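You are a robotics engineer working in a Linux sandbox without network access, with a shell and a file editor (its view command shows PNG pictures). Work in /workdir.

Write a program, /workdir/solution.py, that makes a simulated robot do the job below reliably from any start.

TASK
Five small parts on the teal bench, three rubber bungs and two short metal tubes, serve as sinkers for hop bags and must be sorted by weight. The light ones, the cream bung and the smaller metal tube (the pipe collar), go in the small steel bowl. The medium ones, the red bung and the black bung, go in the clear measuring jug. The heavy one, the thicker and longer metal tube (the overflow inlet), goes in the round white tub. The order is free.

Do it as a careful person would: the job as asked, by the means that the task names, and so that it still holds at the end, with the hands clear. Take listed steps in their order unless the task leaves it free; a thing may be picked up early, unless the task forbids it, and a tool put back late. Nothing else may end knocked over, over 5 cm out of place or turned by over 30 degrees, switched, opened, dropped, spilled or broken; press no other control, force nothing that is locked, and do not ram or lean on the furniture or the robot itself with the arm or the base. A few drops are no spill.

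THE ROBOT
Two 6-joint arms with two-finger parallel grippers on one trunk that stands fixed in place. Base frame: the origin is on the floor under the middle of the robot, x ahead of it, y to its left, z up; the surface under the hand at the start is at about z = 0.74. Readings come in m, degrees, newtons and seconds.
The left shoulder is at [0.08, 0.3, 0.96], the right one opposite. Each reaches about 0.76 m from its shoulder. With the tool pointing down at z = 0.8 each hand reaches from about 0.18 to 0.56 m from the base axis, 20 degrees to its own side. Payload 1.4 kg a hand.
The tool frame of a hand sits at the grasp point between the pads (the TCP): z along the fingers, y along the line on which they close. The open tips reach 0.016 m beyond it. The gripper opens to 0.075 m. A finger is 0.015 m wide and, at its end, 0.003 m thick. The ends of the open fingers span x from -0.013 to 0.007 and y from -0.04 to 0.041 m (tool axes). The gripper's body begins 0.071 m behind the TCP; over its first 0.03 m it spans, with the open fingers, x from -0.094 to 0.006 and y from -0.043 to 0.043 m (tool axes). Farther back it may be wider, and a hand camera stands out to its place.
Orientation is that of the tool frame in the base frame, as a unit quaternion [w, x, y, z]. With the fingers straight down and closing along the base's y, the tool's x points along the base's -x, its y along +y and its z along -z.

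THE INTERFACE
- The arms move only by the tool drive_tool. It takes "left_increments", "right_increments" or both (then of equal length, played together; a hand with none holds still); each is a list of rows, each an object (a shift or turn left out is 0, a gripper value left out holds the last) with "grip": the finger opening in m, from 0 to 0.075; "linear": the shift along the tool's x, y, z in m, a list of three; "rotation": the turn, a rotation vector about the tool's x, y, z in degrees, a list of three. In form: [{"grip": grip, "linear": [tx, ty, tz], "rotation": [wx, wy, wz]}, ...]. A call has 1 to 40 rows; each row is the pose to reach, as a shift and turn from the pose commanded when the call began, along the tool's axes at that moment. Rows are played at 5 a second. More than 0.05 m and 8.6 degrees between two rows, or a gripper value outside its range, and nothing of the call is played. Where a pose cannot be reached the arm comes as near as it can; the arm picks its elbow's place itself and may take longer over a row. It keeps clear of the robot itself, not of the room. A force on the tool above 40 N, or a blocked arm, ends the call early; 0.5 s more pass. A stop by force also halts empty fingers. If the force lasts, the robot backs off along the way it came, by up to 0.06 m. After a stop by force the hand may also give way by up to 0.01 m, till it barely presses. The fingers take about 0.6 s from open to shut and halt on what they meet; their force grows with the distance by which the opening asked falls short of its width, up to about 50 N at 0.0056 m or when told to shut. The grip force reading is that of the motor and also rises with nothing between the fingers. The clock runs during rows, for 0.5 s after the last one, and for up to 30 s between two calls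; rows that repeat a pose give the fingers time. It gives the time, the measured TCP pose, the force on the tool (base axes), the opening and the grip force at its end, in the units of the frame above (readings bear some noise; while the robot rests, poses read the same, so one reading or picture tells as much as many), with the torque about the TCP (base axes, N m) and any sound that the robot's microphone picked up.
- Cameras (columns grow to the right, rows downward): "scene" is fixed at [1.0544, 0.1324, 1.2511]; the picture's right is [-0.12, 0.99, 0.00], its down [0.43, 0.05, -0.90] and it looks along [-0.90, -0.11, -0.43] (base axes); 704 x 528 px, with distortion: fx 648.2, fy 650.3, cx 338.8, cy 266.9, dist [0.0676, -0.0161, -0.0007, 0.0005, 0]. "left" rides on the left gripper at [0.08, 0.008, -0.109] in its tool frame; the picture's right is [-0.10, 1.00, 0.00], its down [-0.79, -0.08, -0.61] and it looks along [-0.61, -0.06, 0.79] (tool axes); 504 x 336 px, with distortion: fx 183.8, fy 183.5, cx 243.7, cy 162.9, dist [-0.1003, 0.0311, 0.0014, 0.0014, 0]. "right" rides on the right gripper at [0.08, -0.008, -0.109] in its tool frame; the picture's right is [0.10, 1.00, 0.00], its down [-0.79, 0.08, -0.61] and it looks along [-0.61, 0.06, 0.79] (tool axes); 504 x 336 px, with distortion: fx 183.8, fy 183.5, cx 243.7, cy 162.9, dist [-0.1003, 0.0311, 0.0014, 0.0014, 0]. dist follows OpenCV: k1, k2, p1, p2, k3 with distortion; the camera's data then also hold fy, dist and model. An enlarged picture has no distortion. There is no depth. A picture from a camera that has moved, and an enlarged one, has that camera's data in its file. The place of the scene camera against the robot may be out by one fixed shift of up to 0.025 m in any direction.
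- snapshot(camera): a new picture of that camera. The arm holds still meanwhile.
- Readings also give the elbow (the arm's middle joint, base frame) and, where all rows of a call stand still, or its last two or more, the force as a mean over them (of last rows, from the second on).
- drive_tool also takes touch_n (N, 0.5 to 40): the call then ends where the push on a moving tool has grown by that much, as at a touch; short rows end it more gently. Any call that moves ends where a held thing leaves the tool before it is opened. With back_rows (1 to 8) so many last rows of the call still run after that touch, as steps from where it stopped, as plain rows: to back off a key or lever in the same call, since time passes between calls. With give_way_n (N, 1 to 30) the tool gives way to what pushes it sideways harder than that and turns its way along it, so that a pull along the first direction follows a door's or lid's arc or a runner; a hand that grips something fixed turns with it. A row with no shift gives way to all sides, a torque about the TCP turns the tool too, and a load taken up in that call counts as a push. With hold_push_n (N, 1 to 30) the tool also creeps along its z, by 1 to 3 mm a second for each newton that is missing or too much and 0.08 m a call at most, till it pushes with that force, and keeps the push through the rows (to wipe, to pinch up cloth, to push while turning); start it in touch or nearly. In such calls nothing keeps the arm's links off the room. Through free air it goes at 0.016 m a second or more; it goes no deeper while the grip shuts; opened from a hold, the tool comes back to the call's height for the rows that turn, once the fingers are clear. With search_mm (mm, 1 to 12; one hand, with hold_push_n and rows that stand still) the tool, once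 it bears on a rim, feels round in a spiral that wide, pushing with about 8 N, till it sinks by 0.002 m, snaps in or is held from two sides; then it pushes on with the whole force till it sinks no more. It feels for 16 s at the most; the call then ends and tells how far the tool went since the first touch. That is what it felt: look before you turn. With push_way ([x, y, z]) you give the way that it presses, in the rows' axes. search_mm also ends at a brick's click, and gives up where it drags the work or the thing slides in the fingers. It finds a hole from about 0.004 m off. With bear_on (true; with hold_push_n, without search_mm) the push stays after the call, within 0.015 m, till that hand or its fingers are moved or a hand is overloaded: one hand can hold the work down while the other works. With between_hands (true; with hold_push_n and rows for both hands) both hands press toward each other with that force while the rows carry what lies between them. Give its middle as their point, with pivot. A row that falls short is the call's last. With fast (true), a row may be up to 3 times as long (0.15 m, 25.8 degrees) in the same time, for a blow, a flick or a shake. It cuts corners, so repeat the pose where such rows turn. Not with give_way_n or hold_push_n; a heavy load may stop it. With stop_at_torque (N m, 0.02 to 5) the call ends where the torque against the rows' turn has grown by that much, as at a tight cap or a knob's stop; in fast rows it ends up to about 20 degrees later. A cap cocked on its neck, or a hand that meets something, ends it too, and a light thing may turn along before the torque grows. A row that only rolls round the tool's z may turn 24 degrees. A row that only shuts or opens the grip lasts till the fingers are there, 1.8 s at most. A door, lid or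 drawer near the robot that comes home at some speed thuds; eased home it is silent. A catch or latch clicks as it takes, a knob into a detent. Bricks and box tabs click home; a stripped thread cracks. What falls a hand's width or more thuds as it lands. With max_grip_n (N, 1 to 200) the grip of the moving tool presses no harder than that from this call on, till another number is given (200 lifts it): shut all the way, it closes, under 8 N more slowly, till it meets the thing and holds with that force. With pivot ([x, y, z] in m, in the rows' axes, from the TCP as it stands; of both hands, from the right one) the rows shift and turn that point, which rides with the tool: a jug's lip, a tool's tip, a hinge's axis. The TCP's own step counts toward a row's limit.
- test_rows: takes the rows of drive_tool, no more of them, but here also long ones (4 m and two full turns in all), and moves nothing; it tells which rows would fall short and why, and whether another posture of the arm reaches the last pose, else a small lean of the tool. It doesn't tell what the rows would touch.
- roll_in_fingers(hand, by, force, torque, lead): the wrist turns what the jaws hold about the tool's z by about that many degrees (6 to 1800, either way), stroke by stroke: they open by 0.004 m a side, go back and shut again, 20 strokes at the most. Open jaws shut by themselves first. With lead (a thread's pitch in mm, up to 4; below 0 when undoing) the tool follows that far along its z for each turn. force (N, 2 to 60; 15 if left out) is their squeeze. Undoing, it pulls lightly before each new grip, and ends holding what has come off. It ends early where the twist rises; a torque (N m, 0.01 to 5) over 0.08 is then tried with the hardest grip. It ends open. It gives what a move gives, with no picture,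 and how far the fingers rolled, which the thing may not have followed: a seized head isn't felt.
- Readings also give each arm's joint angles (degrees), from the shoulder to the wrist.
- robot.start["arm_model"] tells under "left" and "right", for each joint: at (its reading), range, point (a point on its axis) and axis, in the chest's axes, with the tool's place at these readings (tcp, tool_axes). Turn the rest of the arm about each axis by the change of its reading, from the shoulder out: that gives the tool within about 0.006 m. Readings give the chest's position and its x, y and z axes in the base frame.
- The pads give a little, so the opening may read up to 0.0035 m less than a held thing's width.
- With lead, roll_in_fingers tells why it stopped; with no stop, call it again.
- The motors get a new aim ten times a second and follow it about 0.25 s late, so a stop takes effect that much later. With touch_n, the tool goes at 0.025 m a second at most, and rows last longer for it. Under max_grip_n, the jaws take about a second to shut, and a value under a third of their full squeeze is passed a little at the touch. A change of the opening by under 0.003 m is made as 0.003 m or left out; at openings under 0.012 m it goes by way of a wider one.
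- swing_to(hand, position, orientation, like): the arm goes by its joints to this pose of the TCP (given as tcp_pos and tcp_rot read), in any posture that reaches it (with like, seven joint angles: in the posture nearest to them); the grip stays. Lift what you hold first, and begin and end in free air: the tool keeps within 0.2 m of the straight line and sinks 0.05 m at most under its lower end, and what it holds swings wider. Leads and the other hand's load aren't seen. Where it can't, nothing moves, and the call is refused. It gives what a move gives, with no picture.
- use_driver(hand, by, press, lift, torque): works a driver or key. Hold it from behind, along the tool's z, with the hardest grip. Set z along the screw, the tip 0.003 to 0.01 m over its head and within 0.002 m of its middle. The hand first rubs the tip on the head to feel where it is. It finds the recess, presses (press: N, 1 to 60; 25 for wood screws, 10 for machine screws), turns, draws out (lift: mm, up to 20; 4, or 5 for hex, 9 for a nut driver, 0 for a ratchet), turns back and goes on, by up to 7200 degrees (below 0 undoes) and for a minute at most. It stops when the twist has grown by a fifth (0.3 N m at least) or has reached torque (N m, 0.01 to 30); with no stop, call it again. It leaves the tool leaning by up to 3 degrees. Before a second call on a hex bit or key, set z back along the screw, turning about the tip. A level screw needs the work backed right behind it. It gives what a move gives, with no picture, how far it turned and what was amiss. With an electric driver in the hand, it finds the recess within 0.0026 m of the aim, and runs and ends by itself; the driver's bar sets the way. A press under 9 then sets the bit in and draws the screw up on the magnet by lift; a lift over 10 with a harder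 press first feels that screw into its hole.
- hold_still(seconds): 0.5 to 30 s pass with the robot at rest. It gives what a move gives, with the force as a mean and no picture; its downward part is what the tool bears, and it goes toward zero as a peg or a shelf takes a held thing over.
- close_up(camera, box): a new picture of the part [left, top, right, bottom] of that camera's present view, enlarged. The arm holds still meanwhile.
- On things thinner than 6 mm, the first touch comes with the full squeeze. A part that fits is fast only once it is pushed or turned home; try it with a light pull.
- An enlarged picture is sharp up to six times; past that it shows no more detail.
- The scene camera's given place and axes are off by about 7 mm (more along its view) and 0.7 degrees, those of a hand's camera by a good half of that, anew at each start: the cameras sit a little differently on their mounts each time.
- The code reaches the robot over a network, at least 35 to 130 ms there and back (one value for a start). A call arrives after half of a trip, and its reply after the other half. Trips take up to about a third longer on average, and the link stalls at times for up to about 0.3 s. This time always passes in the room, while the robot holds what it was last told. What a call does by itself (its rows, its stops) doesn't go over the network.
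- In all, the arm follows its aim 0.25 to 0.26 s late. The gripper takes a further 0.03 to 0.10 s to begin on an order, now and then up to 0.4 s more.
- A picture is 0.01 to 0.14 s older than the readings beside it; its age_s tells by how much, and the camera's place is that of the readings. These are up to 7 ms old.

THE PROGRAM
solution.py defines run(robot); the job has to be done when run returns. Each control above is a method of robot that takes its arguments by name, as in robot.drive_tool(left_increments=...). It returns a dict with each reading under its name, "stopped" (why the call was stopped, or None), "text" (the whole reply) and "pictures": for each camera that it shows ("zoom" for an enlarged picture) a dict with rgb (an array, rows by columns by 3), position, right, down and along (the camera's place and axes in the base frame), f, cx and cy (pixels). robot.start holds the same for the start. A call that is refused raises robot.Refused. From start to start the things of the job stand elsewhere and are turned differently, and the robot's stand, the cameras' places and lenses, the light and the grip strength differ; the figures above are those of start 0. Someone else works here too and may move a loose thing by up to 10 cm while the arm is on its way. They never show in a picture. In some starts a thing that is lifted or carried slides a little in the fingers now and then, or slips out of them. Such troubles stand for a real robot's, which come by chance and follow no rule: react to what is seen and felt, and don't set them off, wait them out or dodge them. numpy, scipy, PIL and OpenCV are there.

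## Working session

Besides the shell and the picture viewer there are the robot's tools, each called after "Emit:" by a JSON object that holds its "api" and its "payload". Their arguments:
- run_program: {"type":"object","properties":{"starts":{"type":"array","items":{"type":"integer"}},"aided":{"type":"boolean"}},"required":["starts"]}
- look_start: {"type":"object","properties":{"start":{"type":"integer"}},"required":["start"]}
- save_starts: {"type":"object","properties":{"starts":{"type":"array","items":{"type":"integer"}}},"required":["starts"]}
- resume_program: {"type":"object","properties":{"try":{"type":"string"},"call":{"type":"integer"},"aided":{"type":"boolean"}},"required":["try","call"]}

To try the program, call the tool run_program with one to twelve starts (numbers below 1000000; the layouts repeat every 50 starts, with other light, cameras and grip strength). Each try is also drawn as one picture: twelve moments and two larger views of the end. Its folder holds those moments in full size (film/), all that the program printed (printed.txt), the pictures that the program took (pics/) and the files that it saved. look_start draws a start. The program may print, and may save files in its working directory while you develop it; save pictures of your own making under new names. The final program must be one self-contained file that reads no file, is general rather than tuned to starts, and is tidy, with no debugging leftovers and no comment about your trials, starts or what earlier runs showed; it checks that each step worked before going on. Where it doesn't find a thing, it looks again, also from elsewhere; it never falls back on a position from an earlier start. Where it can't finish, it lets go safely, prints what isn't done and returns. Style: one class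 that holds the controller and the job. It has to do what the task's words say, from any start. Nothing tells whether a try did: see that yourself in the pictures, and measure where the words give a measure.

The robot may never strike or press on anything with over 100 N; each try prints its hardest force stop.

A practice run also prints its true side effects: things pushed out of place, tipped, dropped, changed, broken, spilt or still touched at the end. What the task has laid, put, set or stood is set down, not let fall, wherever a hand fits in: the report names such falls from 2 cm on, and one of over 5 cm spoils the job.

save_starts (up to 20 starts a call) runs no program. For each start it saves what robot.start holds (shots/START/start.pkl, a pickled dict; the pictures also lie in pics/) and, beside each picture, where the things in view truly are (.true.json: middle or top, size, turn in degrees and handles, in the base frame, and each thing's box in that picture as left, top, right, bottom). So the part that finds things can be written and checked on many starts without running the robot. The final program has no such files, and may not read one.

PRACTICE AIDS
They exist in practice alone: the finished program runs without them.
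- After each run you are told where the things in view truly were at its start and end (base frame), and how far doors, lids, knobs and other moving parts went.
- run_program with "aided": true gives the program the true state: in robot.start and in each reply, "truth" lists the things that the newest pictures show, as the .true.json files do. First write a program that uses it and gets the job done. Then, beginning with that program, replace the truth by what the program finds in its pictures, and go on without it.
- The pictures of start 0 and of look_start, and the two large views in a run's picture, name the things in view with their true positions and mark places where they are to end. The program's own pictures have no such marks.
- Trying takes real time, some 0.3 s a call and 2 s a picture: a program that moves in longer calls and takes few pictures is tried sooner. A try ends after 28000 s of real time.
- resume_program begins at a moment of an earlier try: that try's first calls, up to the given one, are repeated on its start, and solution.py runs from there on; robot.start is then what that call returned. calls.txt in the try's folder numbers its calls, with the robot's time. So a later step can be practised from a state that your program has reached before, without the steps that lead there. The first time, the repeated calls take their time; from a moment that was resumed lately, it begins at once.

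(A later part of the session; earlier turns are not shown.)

View /tmp/s.png

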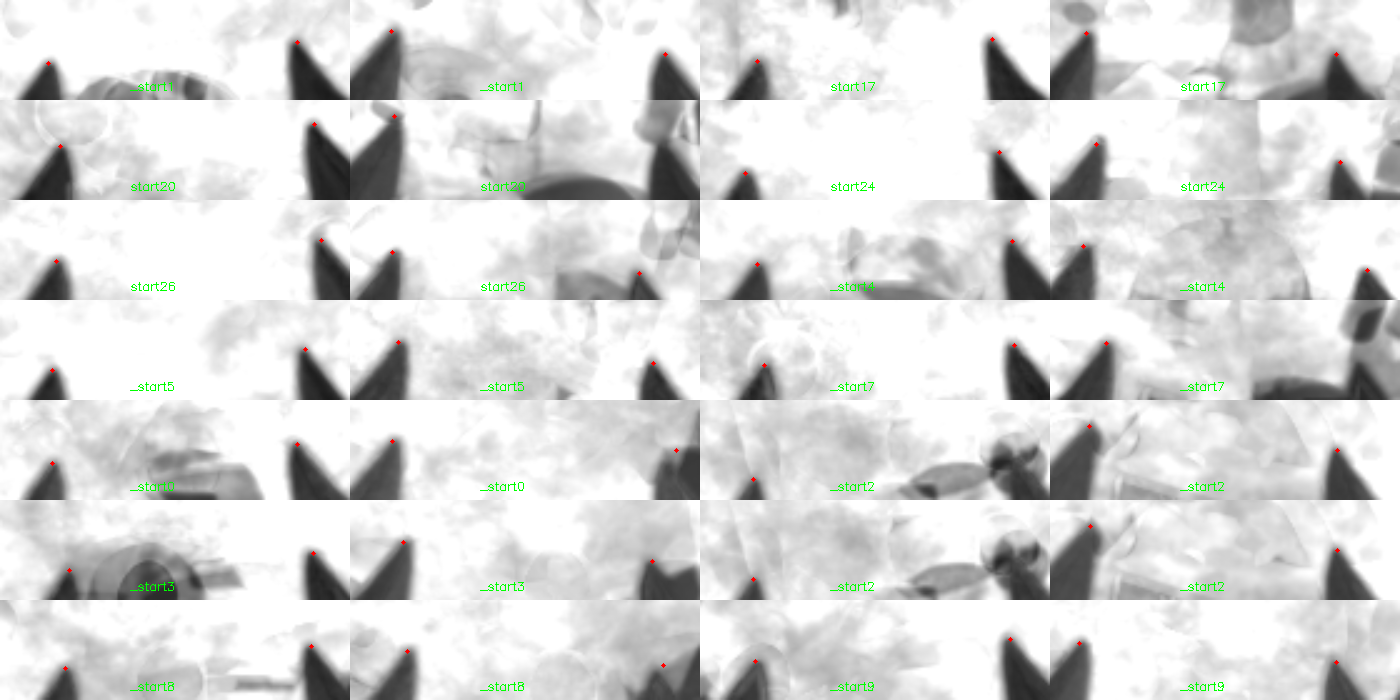

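```bash
cd /workdir; ls; ls src; wc -l src/*.py; cat src/build.sh; cat src/a_head.py
```

```text
dev
pics
runs
shots
solution.py
src
start0
a_head.py
b_class.py
build.sh
cover.py
coversum.py
ev.py
ev_events.sh
forces.py
fz.py
harness.py
moves.py
rep.py
show.py
sol.py
stats.py
t1.py
tips.py
   437 src/a_head.py
   714 src/b_class.py
    42 src/cover.py
     6 src/coversum.py
    16 src/ev.py
     7 src/forces.py
    14 src/fz.py
    89 src/harness.py
    12 src/moves.py
    55 src/rep.py
    15 src/show.py
  1151 src/sol.py
    19 src/stats.py
     3 src/t1.py
    17 src/tips.py
  2597 total
#!/bin/bash
# usage: build.sh final | build.sh MODE
cd /workdir/src
cat a_head.py b_class.py > sol.py
if [ "$1" = final ]; then cp sol.py ../solution.py; else (cat sol.py; echo "_MODE = '$1'"; cat harness.py) > ../solution.py; fi
python -c "import ast;ast.parse(open('/workdir/solution.py').read())"
"""Sort five small parts into three vessels, guided by the two hand cameras.

The mottled bench top ties all pictures together, which corrects the arms' readings.
Parts and vessels are found and followed by their outlines against the teal bench.
Grasps, releases and paths are chosen on a height map of everything that was found.

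A pose is [x, y, z, heading, pitch] in m and degrees: the fingers close level, across
the heading, and lean from straight down toward the heading by the pitch.
A place is [x, y, yaw] of a thing on the bench.
"""
from itertools import combinations, product
from types import SimpleNamespace

import cv2
import numpy as np
from scipy.spatial.transform import Rotation

BENCH = 0.74
WORK_AREA = (0.15, 0.76, -0.58, 0.58)

# Every thing is a cut cone. size: radius at the foot, radius at the head, length.
# looks: the same for the piece of it that doesn't mirror the bench, and that piece's
# rise over the middle. hollow: radii and heights of a vessel's inside.
VESSELS = {
    "steel bowl": dict(size=(0.030, 0.060, 0.046), looks=(0.060, 0.060, 0.002, 0.022),
                       hollow=((0.030, 0.045, 0.054, 0.058), (0.003, 0.014, 0.030, 0.046)),
                       margin=0.005),
    "measuring jug": dict(size=(0.050, 0.060, 0.145), looks=(0.050, 0.060, 0.145, 0.0),
                          hollow=((0.047, 0.057), (0.004, 0.145)), margin=0.009),
    "white tub": dict(size=(0.069, 0.077, 0.085), looks=(0.069, 0.077, 0.085, 0.0),
                      hollow=((0.066, 0.074), (0.004, 0.085)), margin=0.007),
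}
HANDLE_REACH, SPOUT_REACH = 0.099, 0.075
UNKNOWN, TEAL, RED, LIGHT, DARK = range(5)
BUNG, TUBE = ("upright", "inverted", "lying"), ("lying",)
PARTS = {
    "cream bung": dict(size=(0.0148, 0.018, 0.028), looks=(0.0148, 0.018, 0.028, 0.0),
                       postures=BUNG, colours=(LIGHT,), goal="steel bowl"),
    "pipe collar": dict(size=(0.0087, 0.0087, 0.045), looks=(0.007, 0.007, 0.045, 0.001),
                        postures=TUBE, colours=(LIGHT, DARK), goal="steel bowl"),
    "overflow inlet": dict(size=(0.013, 0.013, 0.075), looks=(0.0105, 0.0105, 0.075, 0.0015),
                           postures=TUBE, colours=(LIGHT, DARK), goal="white tub"),
    "black bung": dict(size=(0.020, 0.024, 0.028), looks=(0.020, 0.024, 0.028, 0.0),
                       postures=BUNG, colours=(DARK,), goal="measuring jug"),
    "red bung": dict(size=(0.0175, 0.021, 0.028), looks=(0.0175, 0.021, 0.028, 0.0),
                     postures=BUNG, colours=(RED,), goal="measuring jug"),
}

# The robot. FINGER: z, rear x, front x and thickness of a finger in the tool frame.
JOINTS = [0, 1, 3, 4, 5, 6]
FINGER = np.array([(-0.066, 0.007, -0.094, 0.024), (-0.052, 0.007, -0.094, 0.024),
                   (-0.036, 0.007, -0.064, 0.016), (-0.018, 0.007, -0.042, 0.010),
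                   (0.016, 0.005, -0.008, 0.003)])
WIDE_OPEN = 0.075
PLATFORM_FRONT, PLATFORM_TOP = 0.15, 0.85
# How far an arm may be off: six joint zeros, shift and tilt of its foot, shift and turn
# of its camera.
ERROR_SPREAD = np.r_[np.radians([1, 1, 1, 4, 4, 4]), 0.015, 0.010, 0.008, np.radians([1, 1]),
                     [0.005] * 3, np.radians([0.4] * 3)]
VIEW_SPREAD = np.r_[[0.0007] * 3, np.radians([0.15] * 3)]

# Poses of the left hand; the right hand's are their mirror images.
PARK = (0.26, 0.42, 0.96, 30, 0)
LOOKOUTS = ((0.36, 0.30, 0.95, 0, 0), (0.50, 0.30, 0.97, 15, 27), (0.47, 0.10, 0.97, -30, 30),
            (0.30, 0.02, 0.96, -85, 5), (0.27, 0.06, 0.95, -20, -5), (0.34, 0.20, 0.97, 45, 5))

# The map of the bench's pattern.
CELL, PATCH = 0.002, 14
MAP = np.stack(np.meshgrid(np.arange(0.1, 0.9, CELL), np.arange(-0.64, 0.64, CELL), BENCH,
                           indexing="ij"), -1)[:, :, 0]

FLOOR_GAP = 0.003       # left between the bench or a vessel's floor and what is lowered
TRAVEL_MARGIN = 0.022   # kept from all things on the way
OVERHEAD = 0.93         # above everything on the bench
GRIP_FORCE = 30
TOUCH_FORCE = 6.5


# ---------------------------------------------------------------- geometry

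def unit(vectors):
    return vectors / (np.linalg.norm(vectors, axis=-1, keepdims=True) + 1e-12)


def turn(rotation_vectors):
    return Rotation.from_rotvec(rotation_vectors).as_matrix()


def turn_between(first, second):
    """Rotation vectors, in base axes, that take the first frames to the second."""
    return Rotation.from_matrix(second @ np.swapaxes(first, -1, -2)).as_rotvec()


def cross_matrices(vectors):
    return np.cross(np.eye(3), vectors[:, None, :])


def directions(degrees):
    return np.stack([np.cos(np.radians(degrees)), np.sin(np.radians(degrees))], -1)


def tool_axes(poses):
    angles = np.c_[poses[:, 3], -poses[:, 4]]
    return Rotation.from_euler("ZY", angles, degrees=True).as_matrix() * [-1, 1, -1]


def polar(arm, point):
    """Distance and bearing of a point from the arm's foot."""
    x, y = np.asarray(point[:2]) - arm.foot[:2]
    return np.hypot(x, y), np.degrees(np.arctan2(y, x))


def forward(arm, joints):
    """Tool places and axes as the robot reads them, and the joints' axes and points."""
    frame = np.tile(np.eye(3), (len(joints), 1, 1))
    shift = np.zeros((len(joints), 3))
    axes, points = [], []
    for i in range(6):
        axes.append(frame @ arm.axis[i])
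        points.append(frame @ arm.point[i] + shift)
        frame = frame @ turn(np.outer(joints[:, i] - arm.home[i], arm.axis[i]))
        shift = points[i] - frame @ arm.point[i]
    return frame @ arm.tcp + shift, frame @ arm.tool, np.stack(axes, 1), np.stack(points, 1)


def inverse(arm, places, frames):
    """Joint angles, elbow up, at which the robot reads these tool poses, and the miss."""
    joints = np.tile(arm.home, (len(places), 1))
    bearings = np.arctan2(places[:, 1] - arm.foot[1], places[:, 0] - arm.foot[0])
    joints[:, 0] = bearings * arm.axis[0, 2]
    for _ in range(25):
        tcp, tool, axes, points = forward(arm, joints)
        error = np.c_[places - tcp, 0.2 * turn_between(tool, frames)]
        miss = np.linalg.norm(error, axis=1)
        if miss.max() < 2e-5:
            break
        slope = np.concatenate([np.cross(axes, tcp[:, None] - points), 0.2 * axes], 2)
        step = np.linalg.solve(slope @ slope.transpose(0, 2, 1) + 1e-4 * np.eye(6),
                               slope @ error[..., None])[..., 0]
        joints += step / np.maximum(1, np.abs(step).max(1, keepdims=True) / 0.4)
        joints[:, 2] = np.maximum(joints[:, 2], np.radians(20))
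    return joints, miss


def true_tool(arm, joints, errors):
    """Where the tool really is at these joint readings."""
    tcp, tool = forward(arm, joints + errors[:6])[:2]
    tilt = turn([errors[9], errors[10], 0])
    return (tcp - arm.foot) @ tilt.T + arm.foot + errors[6:9], tilt @ tool


def true_mount(arm, errors):
    """Place and axes of the hand's camera in the tool frame."""
    return arm.mount.place + errors[11:14], turn(errors[14:17]) @ arm.mount.axes


def true_camera(arm, joints, errors):
    tcp, tool = true_tool(arm, joints, errors)
    place, axes = true_mount(arm, errors)
    return tcp + tool @ place, tool @ axes


def joints_for(arm, poses):
    """Joint readings that truly give these poses, and whether each is in easy reach."""
    tilt = turn([arm.errors[9], arm.errors[10], 0])
    places = (poses[:, :3] - arm.foot - arm.errors[6:9]) @ tilt + arm.foot
    joints, miss = inverse(arm, places, tilt.T @ tool_axes(poses))
    joints -= arm.errors[:6]
    inside = (joints > arm.limits[:, 0]) & (joints < arm.limits[:, 1])
    return joints, inside.all(1) & (miss < 0.001)


def strain(arm, poses):
    """A cost for poses with a straight elbow, at which the arm sways; infinite out of reach."""
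    joints, reached = joints_for(arm, poses)
    return np.where(reached, np.maximum(0, 70 - np.degrees(joints[:, 2])) ** 2 / 300, np.inf)


def box_points(x, y, z, spacing=0.011):
    """Points round the edge of a rectangle at one z."""
    xs = np.linspace(*x, int(abs(x[1] - x[0]) / spacing) + 2)
    ys = np.linspace(*y, int(abs(y[1] - y[0]) / spacing) + 2)
    return [(a, b, z) for a, b in product(xs, ys) if a in x or b in y]


def hand_pieces(opening):
    """The hand as convex clouds of points in the tool frame: the fingers, rail and body
    (which its own camera sees), then the wrist and the camera on its stick."""
    finger = []
    for z in np.linspace(FINGER[0, 0], FINGER[-1, 0], 17):
        rear, front, thickness = (np.interp(z, FINGER[:, 0], FINGER[:, i]) for i in (1, 2, 3))
        finger += box_points((front, rear), (opening / 2, opening / 2 + thickness), z, 0.014)
    finger = np.array(finger)
    rail = [p for z in (-0.060, -0.082) for p in box_points((-0.094, 0.006), (-0.043, 0.043), z)]
    ring = directions(np.arange(0, 360, 30))
    body = [(x - 0.044, y, z) for x, y in 0.029 * ring for z in (-0.082, -0.11, -0.14)]
    wrist = [(x - 0.044, y, z) for x, y in 0.040 * ring for z in (-0.17, -0.20, -0.23)]
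    wrist += box_points((-0.145, -0.08), (-0.035, 0.035), -0.135, 0.02)
    camera = [p for z in (-0.104, -0.14) for p in box_points((0.072, 0.106), (-0.022, 0.022), z)]
    camera += box_points((-0.015, 0.07), (-0.012, 0.012), -0.117)
    return [np.array(piece) for piece in (finger, finger * [1, -1, 1], rail, body, wrist, camera)]


def solid(thing, places, posture):
    """Middles and axes (foot to head) of a thing at these places."""
    foot, head, length = thing.size
    if posture == "lying":
        slant = np.arctan2(head - foot, length)
        height = (foot + head) / 2 * np.cos(slant)
    else:
        slant = np.pi / 2 if posture == "upright" else -np.pi / 2
        height = length / 2
    ones = np.ones(len(places))
    return (np.c_[places[:, :2], (BENCH + height) * ones],
            np.c_[np.cos(slant) * directions(places[:, 2]), np.sin(slant) * ones])


def skin(part):
    """Points on the surface of a part where it now is."""
    (middle,), (axis,) = solid(part, part.place[None], part.posture)
    foot, head, length = part.size
    across = np.r_[directions(part.place[2] + 90), 0]
    ring = directions(np.arange(0, 360, 30)) @ [across, np.cross(axis, across)]
    return np.concatenate([middle + (s - 0.5) * length * axis + (foot + s * (head - foot)) * ring
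                           for s in np.linspace(0, 1, 5)])


def tallness(thing):
    return 2 * thing.size[1] if thing.posture == "lying" else thing.size[2]


def gap_to(thing, xy):
    """Level distance of points from a thing's footprint; below zero within a round one."""
    offset = xy - thing.place[:2]
    if thing.posture != "lying":
        return np.hypot(offset[..., 0], offset[..., 1]) - thing.size[1]
    along = np.abs(offset @ directions(thing.place[2])) - thing.size[2] / 2
    across = np.abs(offset @ directions(thing.place[2] + 90)) - thing.size[1]
    return np.hypot(np.maximum(along, 0), np.maximum(across, 0))


# ---------------------------------------------------------------- pictures

def project(view, points):
    """Pixels of points in a view; what lies behind the camera falls far outside."""
    local = (points - view.place) @ view.axes
    depth = np.maximum(local[..., 2], 1e-4)
    x, y = local[..., 0] / depth, local[..., 1] / depth
    square = np.minimum(x * x + y * y, 4.5)
    k1, k2, p1, p2, k3 = view.distortion
    stretch = 1 + square * (k1 + square * (k2 + square * k3))
    x, y = np.clip(x, -9, 9), np.clip(y, -9, 9)
    return np.stack([x * stretch + 2 * p1 * x * y + p2 * (square + 2 * x * x),
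                     y * stretch + 2 * p2 * x * y + p1 * (square + 2 * y * y)],
                    -1) * view.focal + view.centre


def labels_at(view, pixels):
    height, width = view.labels.shape
    columns = np.clip(pixels[..., 0] + 0.5, 0, width - 1).astype(np.intp)
    rows = np.clip(pixels[..., 1] + 0.5, 0, height - 1).astype(np.intp)
    return view.labels[rows, columns]


def sample(image, pixels):
    return cv2.remap(image, pixels.astype(np.float32), None, cv2.INTER_LINEAR)


def classify(rgb):
    """How teal each pixel is (above zero on the bench), and its colour label."""
    red, green, blue = np.moveaxis(cv2.GaussianBlur(rgb.astype(np.float32), (0, 0), 0.8) + 4, 2, 0)
    teal = np.log((green + blue) / (2 * red))
    bluish = blue > 0.95 * green
    sure = bluish & (teal > 0.35)
    if sure.sum() < 500:
        return teal - 0.3, np.full(teal.shape, UNKNOWN, np.uint8)
    teal -= np.median(teal[sure]) - 0.33
    brightness = green / np.median(green[sure])
    labels = np.where(brightness > 1.5, LIGHT, DARK).astype(np.uint8)
    labels[teal < -0.7] = RED
    # Strong colours bleed over their edges, so next to them the line is drawn half way.
    teal -= np.minimum(0, (cv2.erode(teal, np.ones((7, 7))) + 0.33) / 2)
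    labels[bluish & (teal > 0)] = TEAL
    labels[(brightness < 0.5) & (np.abs(teal - 0.05) < 0.2)] = UNKNOWN
    return teal, labels


def draw_pattern(view):
    """Lay the bench's pattern, as this view shows it, out on the map."""
    bench = cv2.morphologyEx(np.uint8(view.labels == TEAL), cv2.MORPH_OPEN, np.ones((5, 5)))
    bench = cv2.erode(bench, np.ones((7, 7))).astype(np.float32)
    pixels = project(view, MAP)
    sharp = ((MAP - view.place) ** 2).sum(-1) < view.place[2] - BENCH
    view.cover = np.float32(sharp & (sample(bench, pixels) > 0.5))

    def blur(image, width):
        return (cv2.GaussianBlur(image * view.cover, (0, 0), width)
                / (cv2.GaussianBlur(view.cover, (0, 0), width) + 1e-6))

    teal = sample(view.teal, pixels)
    band = (blur(teal, 1) - blur(teal, 6)) * view.cover
    view.pattern = band / (np.sqrt(blur(band * band, 10)) + 0.005)


def match_patterns(first, second, reach, stride):
    """Rays, in each camera's own axes, to spots of the bench that both views show."""
    size = (2 * PATCH + 1,) * 2
    usable = (cv2.blur(first.cover, size) > 0.75) & (cv2.blur(second.cover, size) > 0.6)
    border = PATCH + reach
    spots = []
    for i, j in np.argwhere(usable[border:-border:stride, border:-border:stride]) * stride + border:
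        fit = cv2.matchTemplate(second.pattern[i - border:i + border + 1, j - border:j + border + 1],
                                first.pattern[i - PATCH:i + PATCH + 1, j - PATCH:j + PATCH + 1],
                                cv2.TM_CCORR_NORMED)
        a, b = np.unravel_index(fit.argmax(), fit.shape)
        if fit[a, b] > 0.55 and 0 < min(a, b) and max(a, b) < 2 * reach:
            fine = [0.5 * (low - high) / (low - 2 * peak + high - 1e-9)
                    for low, peak, high in (fit[a - 1:a + 2, b], fit[a, b - 1:b + 2])]
            shift = (np.array([a, b]) + fine - reach) * CELL
            spots.append((MAP[i, j], MAP[i, j] + np.r_[shift, 0]))
    if len(spots) < 4:
        return None
    spots = np.array(spots)
    return SimpleNamespace(first=first, second=second,
                           rays=unit((spots[:, 0] - first.place) @ first.axes),
                           twins=unit((spots[:, 1] - second.place) @ second.axes))


def match_misfit(match):
    """By what angle the matched rays miss each other on the bench, and the slope of that
    to the shift and turn of both cameras."""
    first, second = match.first, match.second
    rays, twins = match.rays @ first.axes.T, match.twins @ second.axes.T
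    sights = rays * (BENCH - first.place[2]) / rays[:, 2:]
    slide = np.eye(3) - rays[:, :, None] * [0, 0, 1] / rays[:, 2:, None]
    back = first.place + sights - second.place
    seen = unit(back)
    swing = ((np.eye(3) - seen[:, :, None] * seen[:, None, :])
             / np.linalg.norm(back, axis=1)[:, None, None])
    return seen - twins, np.concatenate([swing @ slide, -swing @ slide @ cross_matrices(sights),
                                         -swing, cross_matrices(twins)], 2)


def outline(view, thing, places, posture, count):
    """A thing's outline from the camera, for each place: points on it, their outward
    normals, their shares of its length and the size of a pixel there."""
    middles, axes = solid(thing, places, posture)
    foot, head, length, rise = thing.looks
    middles[:, 2] += rise
    eye = view.place - middles
    height = (eye * axes).sum(1, keepdims=True)
    toward = eye - height * axes
    limit = np.arccos(np.clip((foot + (head - foot) * (height / length + 0.5))
                              / (np.linalg.norm(toward, axis=1, keepdims=True) + 1e-9), -1, 1))
    steps = (np.arange(count) + 0.5) / count
    near, far = limit * (2 * steps - 1), limit + 2 * (np.pi - limit) * steps
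    angles = np.stack([np.where(height < -length / 2, far, near),
                       np.where(height > length / 2, far, near),
                       limit + 0 * steps, -limit + 0 * steps], 1)[..., None]
    along = np.stack([0 * steps, 0 * steps + 1, steps, steps])[..., None]
    toward, axes = unit(toward)[:, None, None], axes[:, None, None]
    spokes = (along - 0.5) * length * axes + (foot + (head - foot) * along) * (
        np.cos(angles) * toward + np.sin(angles) * np.cross(axes, toward))
    sights = spokes - eye[:, None, None]
    distances = np.linalg.norm(sights, axis=-1, keepdims=True)
    normals = np.cross(np.gradient(spokes, axis=2), sights) / distances ** 2
    shares = np.linalg.norm(normals, axis=-1)
    normals *= (np.sign((normals * spokes).sum(-1)) / (shares + 1e-12))[..., None]
    shares[:, 2:] *= ((limit > 0) & (limit < np.pi))[..., None]
    shares /= shares.sum((1, 2), keepdims=True)
    rows = len(places)
    return ((view.place + sights).reshape(rows, -1, 3), normals.reshape(rows, -1, 3),
            shares.reshape(rows, -1), distances.reshape(rows, -1) / view.focal[0])


def evidence(view, thing, places, posture, slack=0.002, count=8):
    """The shares of a thing's outline that a view bears out, belies and shows at all:
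    for each place, at the foot, at the head and on both flanks."""
    points, normals, shares, pixel = outline(view, thing, places, posture, count)
    shares *= pixel < thing.looks[0] / 2.5
    step = normals * (slack + pixel)[..., None]
    inner = labels_at(view, project(view, points - step))
    outer = labels_at(view, project(view, points + step))
    tests = (inner > TEAL) & (outer == TEAL), inner == TEAL, (inner != UNKNOWN) & (outer != UNKNOWN)
    return (shares * tests).reshape(3, -1, 4, count).sum(-1)


def rate(views, thing, places, posture, slack=0.002, count=8):
    """How well the views agree with a thing at each place: 1 at best."""
    borne, belied, shown = sum(evidence(view, thing, places, posture, slack, count)
                               for view in views)
    open_end = ((shown - borne) / (shown + 0.02))[:, :2].max(1) * (posture == "lying")
    return (borne - 1.5 * belied).sum(1) / (shown.sum(1) + 0.2) - 0.25 * open_end


def refine(views, thing, place, posture):
    """Fit a thing's place to the edges between it and the bench."""
    place = place.copy()
    offsets = np.arange(-6, 6.1, 0.5)
    for tolerance in (4, 2, 1, 1):
        normal, pull = np.diag([1e4, 1e4, 10, 2]), np.zeros(4)
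        for view in views:
            points, normals, shares, pixel = (
                values[0] for values in outline(view, thing, place[None], posture, 12))
            spacing = np.clip(pixel, 0.0007, thing.looks[0] / 6)
            pixels = project(view, points[:, None]
                             + normals[:, None] * (spacing[:, None] * offsets)[..., None])
            teal, labels = sample(view.teal, pixels), labels_at(view, pixels)
            edge = ((teal[:, 2:-3] <= 0) & (teal[:, 3:-2] > 0)
                    & (labels[:, :-5] > TEAL) & (labels[:, 5:] == TEAL))
            index = np.where(edge, np.abs(offsets[2:-3] + 0.25), np.inf).argmin(1) + 2
            inner, outer = (teal[np.arange(len(teal)), index + i] for i in (0, 1))
            misfit = spacing * (offsets[index] + 0.5 * np.clip(inner / (inner - outer - 1e-9), 0, 1))
            spread = 0.5 * pixel + 0.0004
            weight = 12 * shares * edge.any(1) / (spread ** 2 + (misfit / tolerance) ** 2)
            lever = points[:, :2] - place[:2]
            twist = lever[:, 0] * normals[:, 1] - lever[:, 1] * normals[:, 0]
            slope = np.c_[normals[:, :2], twist * (posture == "lying"), pixel]
            normal += slope.T @ (slope * weight[:, None])
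            pull += slope.T @ (weight * misfit)
        step = np.linalg.solve(normal, pull)
        place += [step[0], step[1], np.degrees(step[2])]
    return place


def handle_gaps(views, jug):
    """For each bearing from the jug, in steps of 5 degrees: the angle to the nearest
    bearing at which the views leave room for its handle."""
    bearings = np.arange(0, 360, 5)
    bar = np.array([(0.092, z) for z in np.linspace(0.05, 0.11, 5)] + [(0.078, 0.126)])
    points = np.zeros((len(bearings), len(bar), 3))
    points[..., :2] = jug.place[:2] + directions(bearings)[:, None] * bar[:, :1]
    points[..., 2] = BENCH + bar[:, 1]
    belied = sum((labels_at(view, project(view, points)) == TEAL).mean(1) for view in views)
    possible = bearings[belied < belied.min() + 0.4]
    return np.abs((bearings[:, None] - possible + 180) % 360 - 180).min(1)
```

```bash
cd /workdir; sed -n 1,420p src/b_class.py
```

```text
def camera(arm, place, axes):
    return SimpleNamespace(place=place, axes=axes, **arm.lens)


def camera_axes(picture):
    axes = np.transpose([picture[key] for key in ("right", "down", "along")])
    return Rotation.from_matrix(axes).as_matrix()


def find_tips(arm, views):
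    """The fingertips in the tool frame, each with the pixel at which the views show it."""
    teal = np.percentile([view.teal for view in views], 75, axis=0).astype(np.float32)
    steps = np.arange(-14, 14, 0.25)
    tips = []
    for side in (-1, 1):
        tip = np.array([0.004, side * (views[0].opening / 2 + 0.0025), 0.0155])
        guess = project(camera(arm, *true_mount(arm, arm.errors)), tip)
        finger = sample(teal, guess + np.stack(np.meshgrid(steps, steps), -1)) < 0
        top = finger.any(1).argmax()
        if 0 < top < len(steps) - 12 and 0 < finger[top + 12].sum() < 40:
            tips.append((tip, guess + [steps[finger[top + 12]].mean(), steps[top]]))
    return tips


def hide_hand(view):
    """Mark the hand, what it holds and the picture's border as telling nothing."""
    arm = view.arm
    own = camera(arm, *true_mount(arm, arm.errors))
    hidden = np.zeros_like(view.labels)
    for piece in hand_pieces(view.opening)[:4] + ([arm.load.points] if arm.load else []):
        cv2.fillConvexPoly(hidden, cv2.convexHull(project(own, piece).astype(np.int32)), 1)
    hidden[[0, -1]] = hidden[:, [0, -1]] = 1
    view.labels[cv2.dilate(hidden, np.ones((9, 9))) > 0] = UNKNOWN


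def arm_misfit(arm, views, errors):
    """How badly these errors of an arm explain its views, in spreads; six per view first."""
    places, axes = true_camera(arm, np.array([view.joints for view in views]), errors)
    strays = np.c_[[view.place for view in views] - places,
                   turn_between(axes, np.array([view.axes for view in views]))]
    own = camera(arm, *true_mount(arm, errors))
    tips = [project(own, tip) - pixel for tip, pixel in arm.tips]
    home = true_tool(arm, arm.home[None], errors)[0][0] - arm.tcp
    return np.r_[(strays / VIEW_SPREAD).ravel(), np.ravel(tips) / 0.7, home / 0.005,
                 errors / ERROR_SPREAD]


# ---------------------------------------------------------------- the controller

class Sorter:
    """Controls both arms and does the job. A step that fails raises RuntimeError."""

    def __init__(self, robot):
        self.robot = robot
        self.reading = robot.start
        self.arms = [self.new_arm("left", 1), self.new_arm("right", -1)]
        self.vessels = {name: self.new_thing(name, postures=("upright",), colours=(), **facts)
                        for name, facts in VESSELS.items()}
        self.parts = [self.new_thing(name, **facts) for name, facts in PARTS.items()]
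        self.jug = self.vessels["measuring jug"]
        self.things = sorted([*self.vessels.values(), *self.parts], key=lambda t: -t.size[1])
        self.survey, self.views = [], []

    def new_arm(self, name, side):
        model, picture = self.reading["arm_model"][name], self.reading["pictures"][name]
        chest, chest_axes = (np.array(self.reading[key]) for key in ("chest position", "chest axes"))
        points = chest + np.array(model["point"])[JOINTS] @ chest_axes
        limits = np.array(model["range"])[JOINTS] + [6, -6]
        limits[2, 0] = 35
        arm = SimpleNamespace(
            name=name, side=side, home=np.radians(model["at"])[JOINTS], limits=np.radians(limits),
            point=points, foot=points[0], axis=unit(np.array(model["axis"])[JOINTS] @ chest_axes),
            tcp=chest + model["tcp"] @ chest_axes,
            tool=Rotation.from_matrix((model["tool_axes"] @ chest_axes).T).as_matrix(),
            lens=dict(focal=np.array([picture["f"], picture["fy"]]), distortion=picture["dist"],
                      centre=np.array([picture["cx"], picture["cy"]])),
            errors=np.zeros(len(ERROR_SPREAD)), tips=[], load=None)
        tcp, tool = self.tool(arm)
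        arm.mount = SimpleNamespace(place=(picture["position"] - tcp) @ tool,
                                    axes=tool.T @ camera_axes(picture))
        return arm

    @staticmethod
    def new_thing(name, **facts):
        """state: lost, found (on the bench), held or sorted."""
        return SimpleNamespace(name=name, state="lost", place=None, origin=None,
                               posture=facts["postures"][0], views=[], **facts)

    # ------------------------------------------------------------ readings and moves

    def tool(self, arm):
        """The tool's place and axes as the robot reads them."""
        w, x, y, z = self.reading[f"{arm.name}_tcp_rot"]
        return (np.array(self.reading[f"{arm.name}_tcp_pos"]),
                Rotation.from_quat([x, y, z, w]).as_matrix())

    def joints(self, arm):
        tcp, tool = self.tool(arm)
        return inverse(arm, tcp[None], tool[None])[0]

    def pose(self, arm):
        (tcp,), (tool,) = true_tool(arm, self.joints(arm), arm.errors)
        heading = np.degrees(np.arctan2(-tool[0, 1], tool[1, 1]))
        pitch = np.degrees(np.arctan2(tool[:2, 2] @ directions(heading), -tool[2, 2]))
        return np.r_[tcp, heading, pitch]

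    def opening(self, arm):
        return self.reading[f"{arm.name}_gripper_width"]

    def rows(self, arm, joints):
        """Rows from where the tool is read, so that each call makes up for the last one's lag."""
        tcp, tool = self.tool(arm)
        places, frames = forward(arm, joints)[:2]
        turns = np.degrees(turn_between(tool, frames) @ tool)
        return [dict(linear=shift.tolist(), rotation=rotation.tolist())
                for shift, rotation in zip((places - tcp) @ tool, turns)]

    def allowed(self, arm, poses):
        """Whether the arm can go through these poses and stay clear of the robot."""
        joints, reached = joints_for(arm, poses)
        if not reached.all():
            return False
        rows = self.rows(arm, joints[np.linspace(0, len(joints) - 1, 16).astype(int)])
        return "fall short" not in self.robot.test_rows(**{f"{arm.name}_increments": rows})["text"]

    def play(self, arm, rows, **options):
        """One call of the drive, checked for a lost load and for a stop."""
        self.reading = self.robot.drive_tool(**{f"{arm.name}_increments": rows}, **options)
        if arm.load and self.opening(arm) < arm.load.width / 2:
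            part = self.unload(arm, "lost")
            raise RuntimeError(f"the {part.name} slipped out of the fingers")
        if "out of reach" in self.reading["text"]:
            raise RuntimeError(f"the {arm.name} arm fell short")
        if self.reading["stopped"]:
            raise RuntimeError(f"the {arm.name} arm was stopped: {self.reading['stopped']}")

    def drive(self, arm, poses):
        """Go through these poses with a soft start and stop, and slowly with a load."""
        joints = np.r_[self.joints(arm), joints_for(arm, poses)[0]]
        places, frames = forward(arm, joints)[:2]
        shifts = np.linalg.norm(np.diff(places, axis=0), axis=1)
        turns = np.c_[np.linalg.norm(turn_between(frames[:-1], frames[1:]), axis=1),
                      np.abs(np.diff(joints, axis=0))].max(1)
        efforts = np.maximum(shifts / (0.03 if arm.load else 0.04), np.degrees(turns) / 7)
        marks = np.r_[0, np.cumsum(efforts + 1e-6)]
        phases = np.linspace(0, np.pi, int(1.6 * marks[-1]) + 2)[1:]
        stops = marks[-1] * (1 - np.cos(phases)) / 2
        joints = np.transpose([np.interp(stops, marks, column) for column in joints.T])
        for leg in np.array_split(joints, len(joints) // 36 + 1):
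            rows = self.rows(arm, leg)
            self.play(arm, rows + rows[-1:])

    def grip(self, arm, opening):
        self.play(arm, [dict(grip=float(opening))] * 3, max_grip_n=GRIP_FORCE)

    def rise(self, arm, least=0.0):
        """Go straight up till the hand and its load are clear of all things."""
        pose = self.pose(arm)
        top = max(self.clear_heights(pose[None], self.bulk(arm))[0], pose[2] + least)
        if top > pose[2] + 0.005:
            column = np.linspace(pose, np.r_[pose[:2], top, pose[3:]], 9)[1:]
            self.drive(arm, np.array([self.within_reach(arm, step) for step in column]))

    def travel(self, arm, goal, cruise=0.0):
        """Go to the goal above all things, and on the way no lower than cruise."""
        self.rise(arm)
        for path in self.routes(arm, goal, cruise):
            if self.allowed(arm, path):
                self.drive(arm, path)
                return
        raise RuntimeError(f"the {arm.name} arm has no clear way")

    def descend(self, arm, goal):
        """Lower straight to the goal in short steps, till it is there or rests on something."""
        for _ in range(int((self.pose(arm)[2] - goal[2]) / 0.008) + 8):
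            pose = self.pose(arm)
            above, beside = pose[2] - goal[2], np.linalg.norm(pose[:2] - goal[:2])
            if abs(above) < 0.0015 and beside < 0.002:
                return
            step = goal.copy()
            step[2] = max(goal[2], pose[2] - (0.012 if beside < 0.004 else 0.004))
            self.drive(arm, step[None])
            if self.reading[f"{arm.name}_force"][2] > TOUCH_FORCE:
                pose = self.pose(arm)
                pose[2] += max(0.002, pose[2] - step[2])
                self.drive(arm, pose[None])
                return

    def park(self, arm):
        goal = np.multiply(PARK, [1, arm.side, 1, arm.side, 1])
        if np.linalg.norm(self.pose(arm)[:3] - goal[:3]) > 0.03:
            self.travel(arm, goal, OVERHEAD)

    def make_room(self, arm):
        for other in self.arms:
            if other is not arm:
                self.park(other)

    # ------------------------------------------------------------ seeing

    def steady_picture(self, arm):
        """A picture of the hand's camera, taken once the arm has stopped swaying."""
        for _ in range(4):
            picture = self.robot.snapshot(camera=arm.name)["pictures"][arm.name]
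            tcp, tool = self.tool(arm)
            if np.linalg.norm(picture["position"] - tcp - tool @ arm.mount.place) < 0.0008:
                break
            self.play(arm, [{}] * 3)
        return picture

    def new_view(self, arm, picture=None):
        picture = picture or self.steady_picture(arm)
        tool = camera_axes(picture) @ arm.mount.axes.T
        joints = inverse(arm, (picture["position"] - tool @ arm.mount.place)[None], tool[None])[0]
        (place,), (axes,) = true_camera(arm, joints, arm.errors)
        view = camera(arm, place, axes)
        view.arm, view.joints, view.opening = arm, joints[0], self.opening(arm)
        view.teal, view.labels = classify(picture["rgb"])
        return view

    def tie(self, free, pairs, reach, stride):
        """Match pairs of views, and fit the free views' poses and their arms' errors to that."""
        matches = [match for pair in pairs if (match := match_patterns(*pair, reach, stride))]
        arms = [arm for arm in self.arms if any(view.arm is arm for view in free)]
        unknowns = [(arm, len(ERROR_SPREAD)) for arm in arms] + [(view, 6) for view in free]
        ends = np.cumsum([count for _, count in unknowns])
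        columns = {id(item): np.arange(end - count, end) for (item, count), end in zip(unknowns, ends)}
        fixed = ends[-1] + np.arange(6)
        for tolerance in 0.004 * np.maximum(1, reach / 2.0 ** np.arange(1, 7)):
            normal, pull = np.zeros((ends[-1] + 6,) * 2), np.zeros(ends[-1] + 6)
            for match in matches:
                misfit, slope = match_misfit(match)
                weight = tolerance / (tolerance ** 2 + (misfit ** 2).sum(1, keepdims=True))
                slope = (slope * weight[..., None]).reshape(-1, 12)
                both = np.r_[columns.get(id(match.first), fixed), columns.get(id(match.second), fixed)]
                normal[np.ix_(both, both)] += slope.T @ slope
                pull[both] -= slope.T @ (misfit * weight).ravel()
            for arm in arms:
                views = [view for view in self.views + free if view.arm is arm]
                misfit = arm_misfit(arm, views, arm.errors)
                slope = np.zeros((len(misfit), len(pull)))
                for column, nudge in zip(columns[id(arm)], 1e-5 * np.eye(len(ERROR_SPREAD))):
                    slope[:, column] = (arm_misfit(arm, views, arm.errors + nudge) - misfit) / 1e-5
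                for i, view in enumerate(views):
                    slope[6 * i + np.arange(6), columns.get(id(view), fixed)] = 1 / VIEW_SPREAD
                normal += slope.T @ slope
                pull -= slope.T @ misfit
            step = np.linalg.solve(normal[:-6, :-6], pull[:-6])
            for arm in arms:
                arm.errors = arm.errors + step[columns[id(arm)]]
            for view in free:
                shift, rotation = step[columns[id(view)]].reshape(2, 3)
                view.place, view.axes = view.place + shift, turn(rotation) @ view.axes
        for view in free:
            draw_pattern(view)
        return matches

    def calibrate(self):
        """Look the bench over with both hands; learn the arms' errors and find all things."""
        views = [self.new_view(arm, self.robot.start["pictures"][arm.name]) for arm in self.arms]
        for arm in self.arms:
            for lookout in self.lookouts(arm):
                self.travel(arm, lookout)
                views.append(self.new_view(arm))
            self.park(arm)
            arm.tips = find_tips(arm, [view for view in views if view.arm is arm])
        for view in views:
            draw_pattern(view)
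        for reach in (30, 12, 4):
            self.tie(views, combinations(views, 2), reach, 20)
        for view in views:
            hide_hand(view)
        self.survey, self.views = views, list(views)
        for thing in self.things:
            thing.views = list(views)
            self.seek(thing)
            if thing.state == "found":
                thing.origin = thing.place[:2].copy()

    @staticmethod
    def lookouts(arm):
        return np.multiply(LOOKOUTS, [1, arm.side, 1, arm.side, 1])

    def look(self, arm):
        """Take a picture, tie it to the earlier ones and bring all things up to date."""
        view = self.new_view(arm)
        draw_pattern(view)
        partners = sorted(self.views, key=lambda old: -np.vdot(old.cover, view.cover))[:4]
        for reach in (9, 3):
            matches = self.tie([view], [(view, old) for old in partners], reach, 12)
        hide_hand(view)
        if sum(len(match.rays) for match in matches) > 30:
            self.views.append(view)
        for thing in self.things:
            if thing.state == "found":
                self.follow(thing, view)
            elif thing.state == "lost":
                thing.views = thing.views[-5:] + [view]
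                self.seek(thing)
        return view

    def follow(self, thing, view):
        """Check a thing against a new view: it is there still, has been moved or is gone."""
        sight = view.place - np.r_[thing.place[:2], BENCH]
        if unit(sight)[2] < 0.45:
            return
        borne, belied, _ = evidence(view, thing, thing.place[None], thing.posture).sum((1, 2))
        if belied > 0.15:
            stays = rate([view], thing, thing.place[None], thing.posture)[0]
            score, place, posture = self.search(thing, [view], 0.12)
            if score > max(stays + 0.2, 0.5):
                thing.views = [view]
                self.settle(thing, place, posture)
                return
            if belied > borne:
                thing.state, thing.views = "lost", [view]
                return
        if borne > 0.2:
            thing.views = thing.views[-7:] + [view]
            self.settle(thing, refine(thing.views, thing, thing.place, thing.posture), thing.posture)

    def seek(self, thing):
        """Search a lost thing's views, round its last place first."""
        for within in ([] if thing.place is None else [0.12]) + [None] * (len(thing.views) > 2):
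            score, place, posture = self.search(thing, thing.views, within)
            if score > 0.45:
                self.settle(thing, place, posture)
                return

    def settle(self, thing, place, posture):
        """Note where a thing stands; what is in it goes along."""
        for part in self.parts:
            if part.state == "sorted" and part.goal == thing.name:
                part.place[:2] += place[:2] - thing.place[:2]
        thing.state, thing.place, thing.posture = "found", place, posture
        if thing is self.jug:
            thing.handle = handle_gaps(thing.views, thing)

    def search(self, thing, views, within):
        """The best score, place and posture for a thing within a distance of its last place,
        or anywhere. What the first survey already showed elsewhere is something else."""
        radius = thing.looks[0]
        step = max(0.003, radius / 8)
        x0, x1, y0, y1 = WORK_AREA
        grid = np.moveaxis(np.mgrid[x0:x1:step, y0:y1:step], 0, -1)
        vacant = np.ones(grid.shape[:2], bool)
        if within:
            vacant &= np.linalg.norm(grid - thing.place[:2], axis=-1) < within
        for other in self.things:
            if other is not thing and other.state == "found":
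                vacant &= gap_to(other, grid) > radius / 3
        best = -1.0, None, None
        for posture in thing.postures:
            level = solid(thing, np.zeros((1, 3)), posture)[0][0, 2] + thing.looks[3]
            points = np.dstack([grid, np.full(vacant.shape, level)])
            labels = np.array([labels_at(view, project(view, points)) for view in views])
            filled = (labels == TEAL).sum(0) <= 0.25 * (labels > TEAL).sum(0)
            depth = step * cv2.distanceTransform(np.uint8(filled), cv2.DIST_L2, 5)
            likely = (vacant & np.isin(labels, thing.colours or (RED, LIGHT, DARK)).any(0)
                      & (depth > 0.5 * radius) & (depth < 1.4 * radius + step))
            yaws = np.arange(0, 360 if posture != thing.postures[0] else 180, 15)
            yaws = yaws if posture == "lying" else yaws[:1]
            places = np.c_[np.repeat(grid[likely], len(yaws), 0), np.tile(yaws, likely.sum())]
            if not len(places):
                continue
            rough = rate(views, thing, places, posture, step, 4)
            places = places[np.argsort(-rough)[:300]]
            doubts = np.full(len(places), 0.1 * (posture != thing.postures[0]))
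            if thing.origin is not None:
                doubts += (np.maximum(0, rate(self.survey, thing, places, posture, step))
                           * (np.linalg.norm(places[:, :2] - thing.origin, axis=1) > thing.size[1]))
            chosen = np.argmax(rate(views, thing, places, posture, step) - doubts)
            place = refine(views, thing, places[chosen], posture)
            score = rate(views, thing, place[None], posture)[0] - doubts[chosen]
            if score > best[0]:
                best = score, place, posture
            if score > 0.7:
                break
        return best

    def sight(self, arm, thing):
        """Look for a lost thing from above its last place."""
        distance, bearing = polar(arm, thing.place)
        for short, swing in ((0.03, 0), (0.09, 15 * arm.side), (0.0, -15 * arm.side)):
            spot = arm.foot[:2] + max(0.25, distance - short) * directions(bearing + swing)
            lookout = np.r_[spot, OVERHEAD + 0.02, bearing + swing, 10]
            self.travel(arm, self.within_reach(arm, lookout), OVERHEAD)
            self.look(arm)
            if thing.state == "found":
                return
        raise RuntimeError(f"the {thing.name} is not in sight")

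    def look_for(self, things):
        """Go round the lookouts till none of these things is lost."""
        for arm in sorted(self.arms, key=lambda arm: arm.side * self.pose(arm)[1]):
            for lookout in self.lookouts(arm):
                if all(thing.state != "lost" for thing in things):
                    return
                self.make_room(arm)
                self.travel(arm, lookout, OVERHEAD)
                self.look(arm)

    # ------------------------------------------------------------ planning

    def bulk(self, arm, opening=None):
        """Points on the hand and its load, in the tool frame."""
        pieces = hand_pieces(self.opening(arm) if opening is None else opening)
        return np.concatenate(pieces + ([arm.load.points] if arm.load else []))

    def lowest(self, poses, bulk, margin, hollow=None, ignore=None):
        """How low each pose can be taken from above and keep the margin from all things.
        Vessels count as filled, but for the hollow one."""
        offsets = bulk @ tool_axes(poses).transpose(0, 2, 1)
        xy = poses[:, None, :2] + offsets[..., :2]
        heights = np.where(xy[..., 0] < PLATFORM_FRONT + margin, PLATFORM_TOP + margin,
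                           BENCH + FLOOR_GAP)
        for thing in self.things:
            if thing is ignore or thing.place is None or thing.state == "held":
                continue
```

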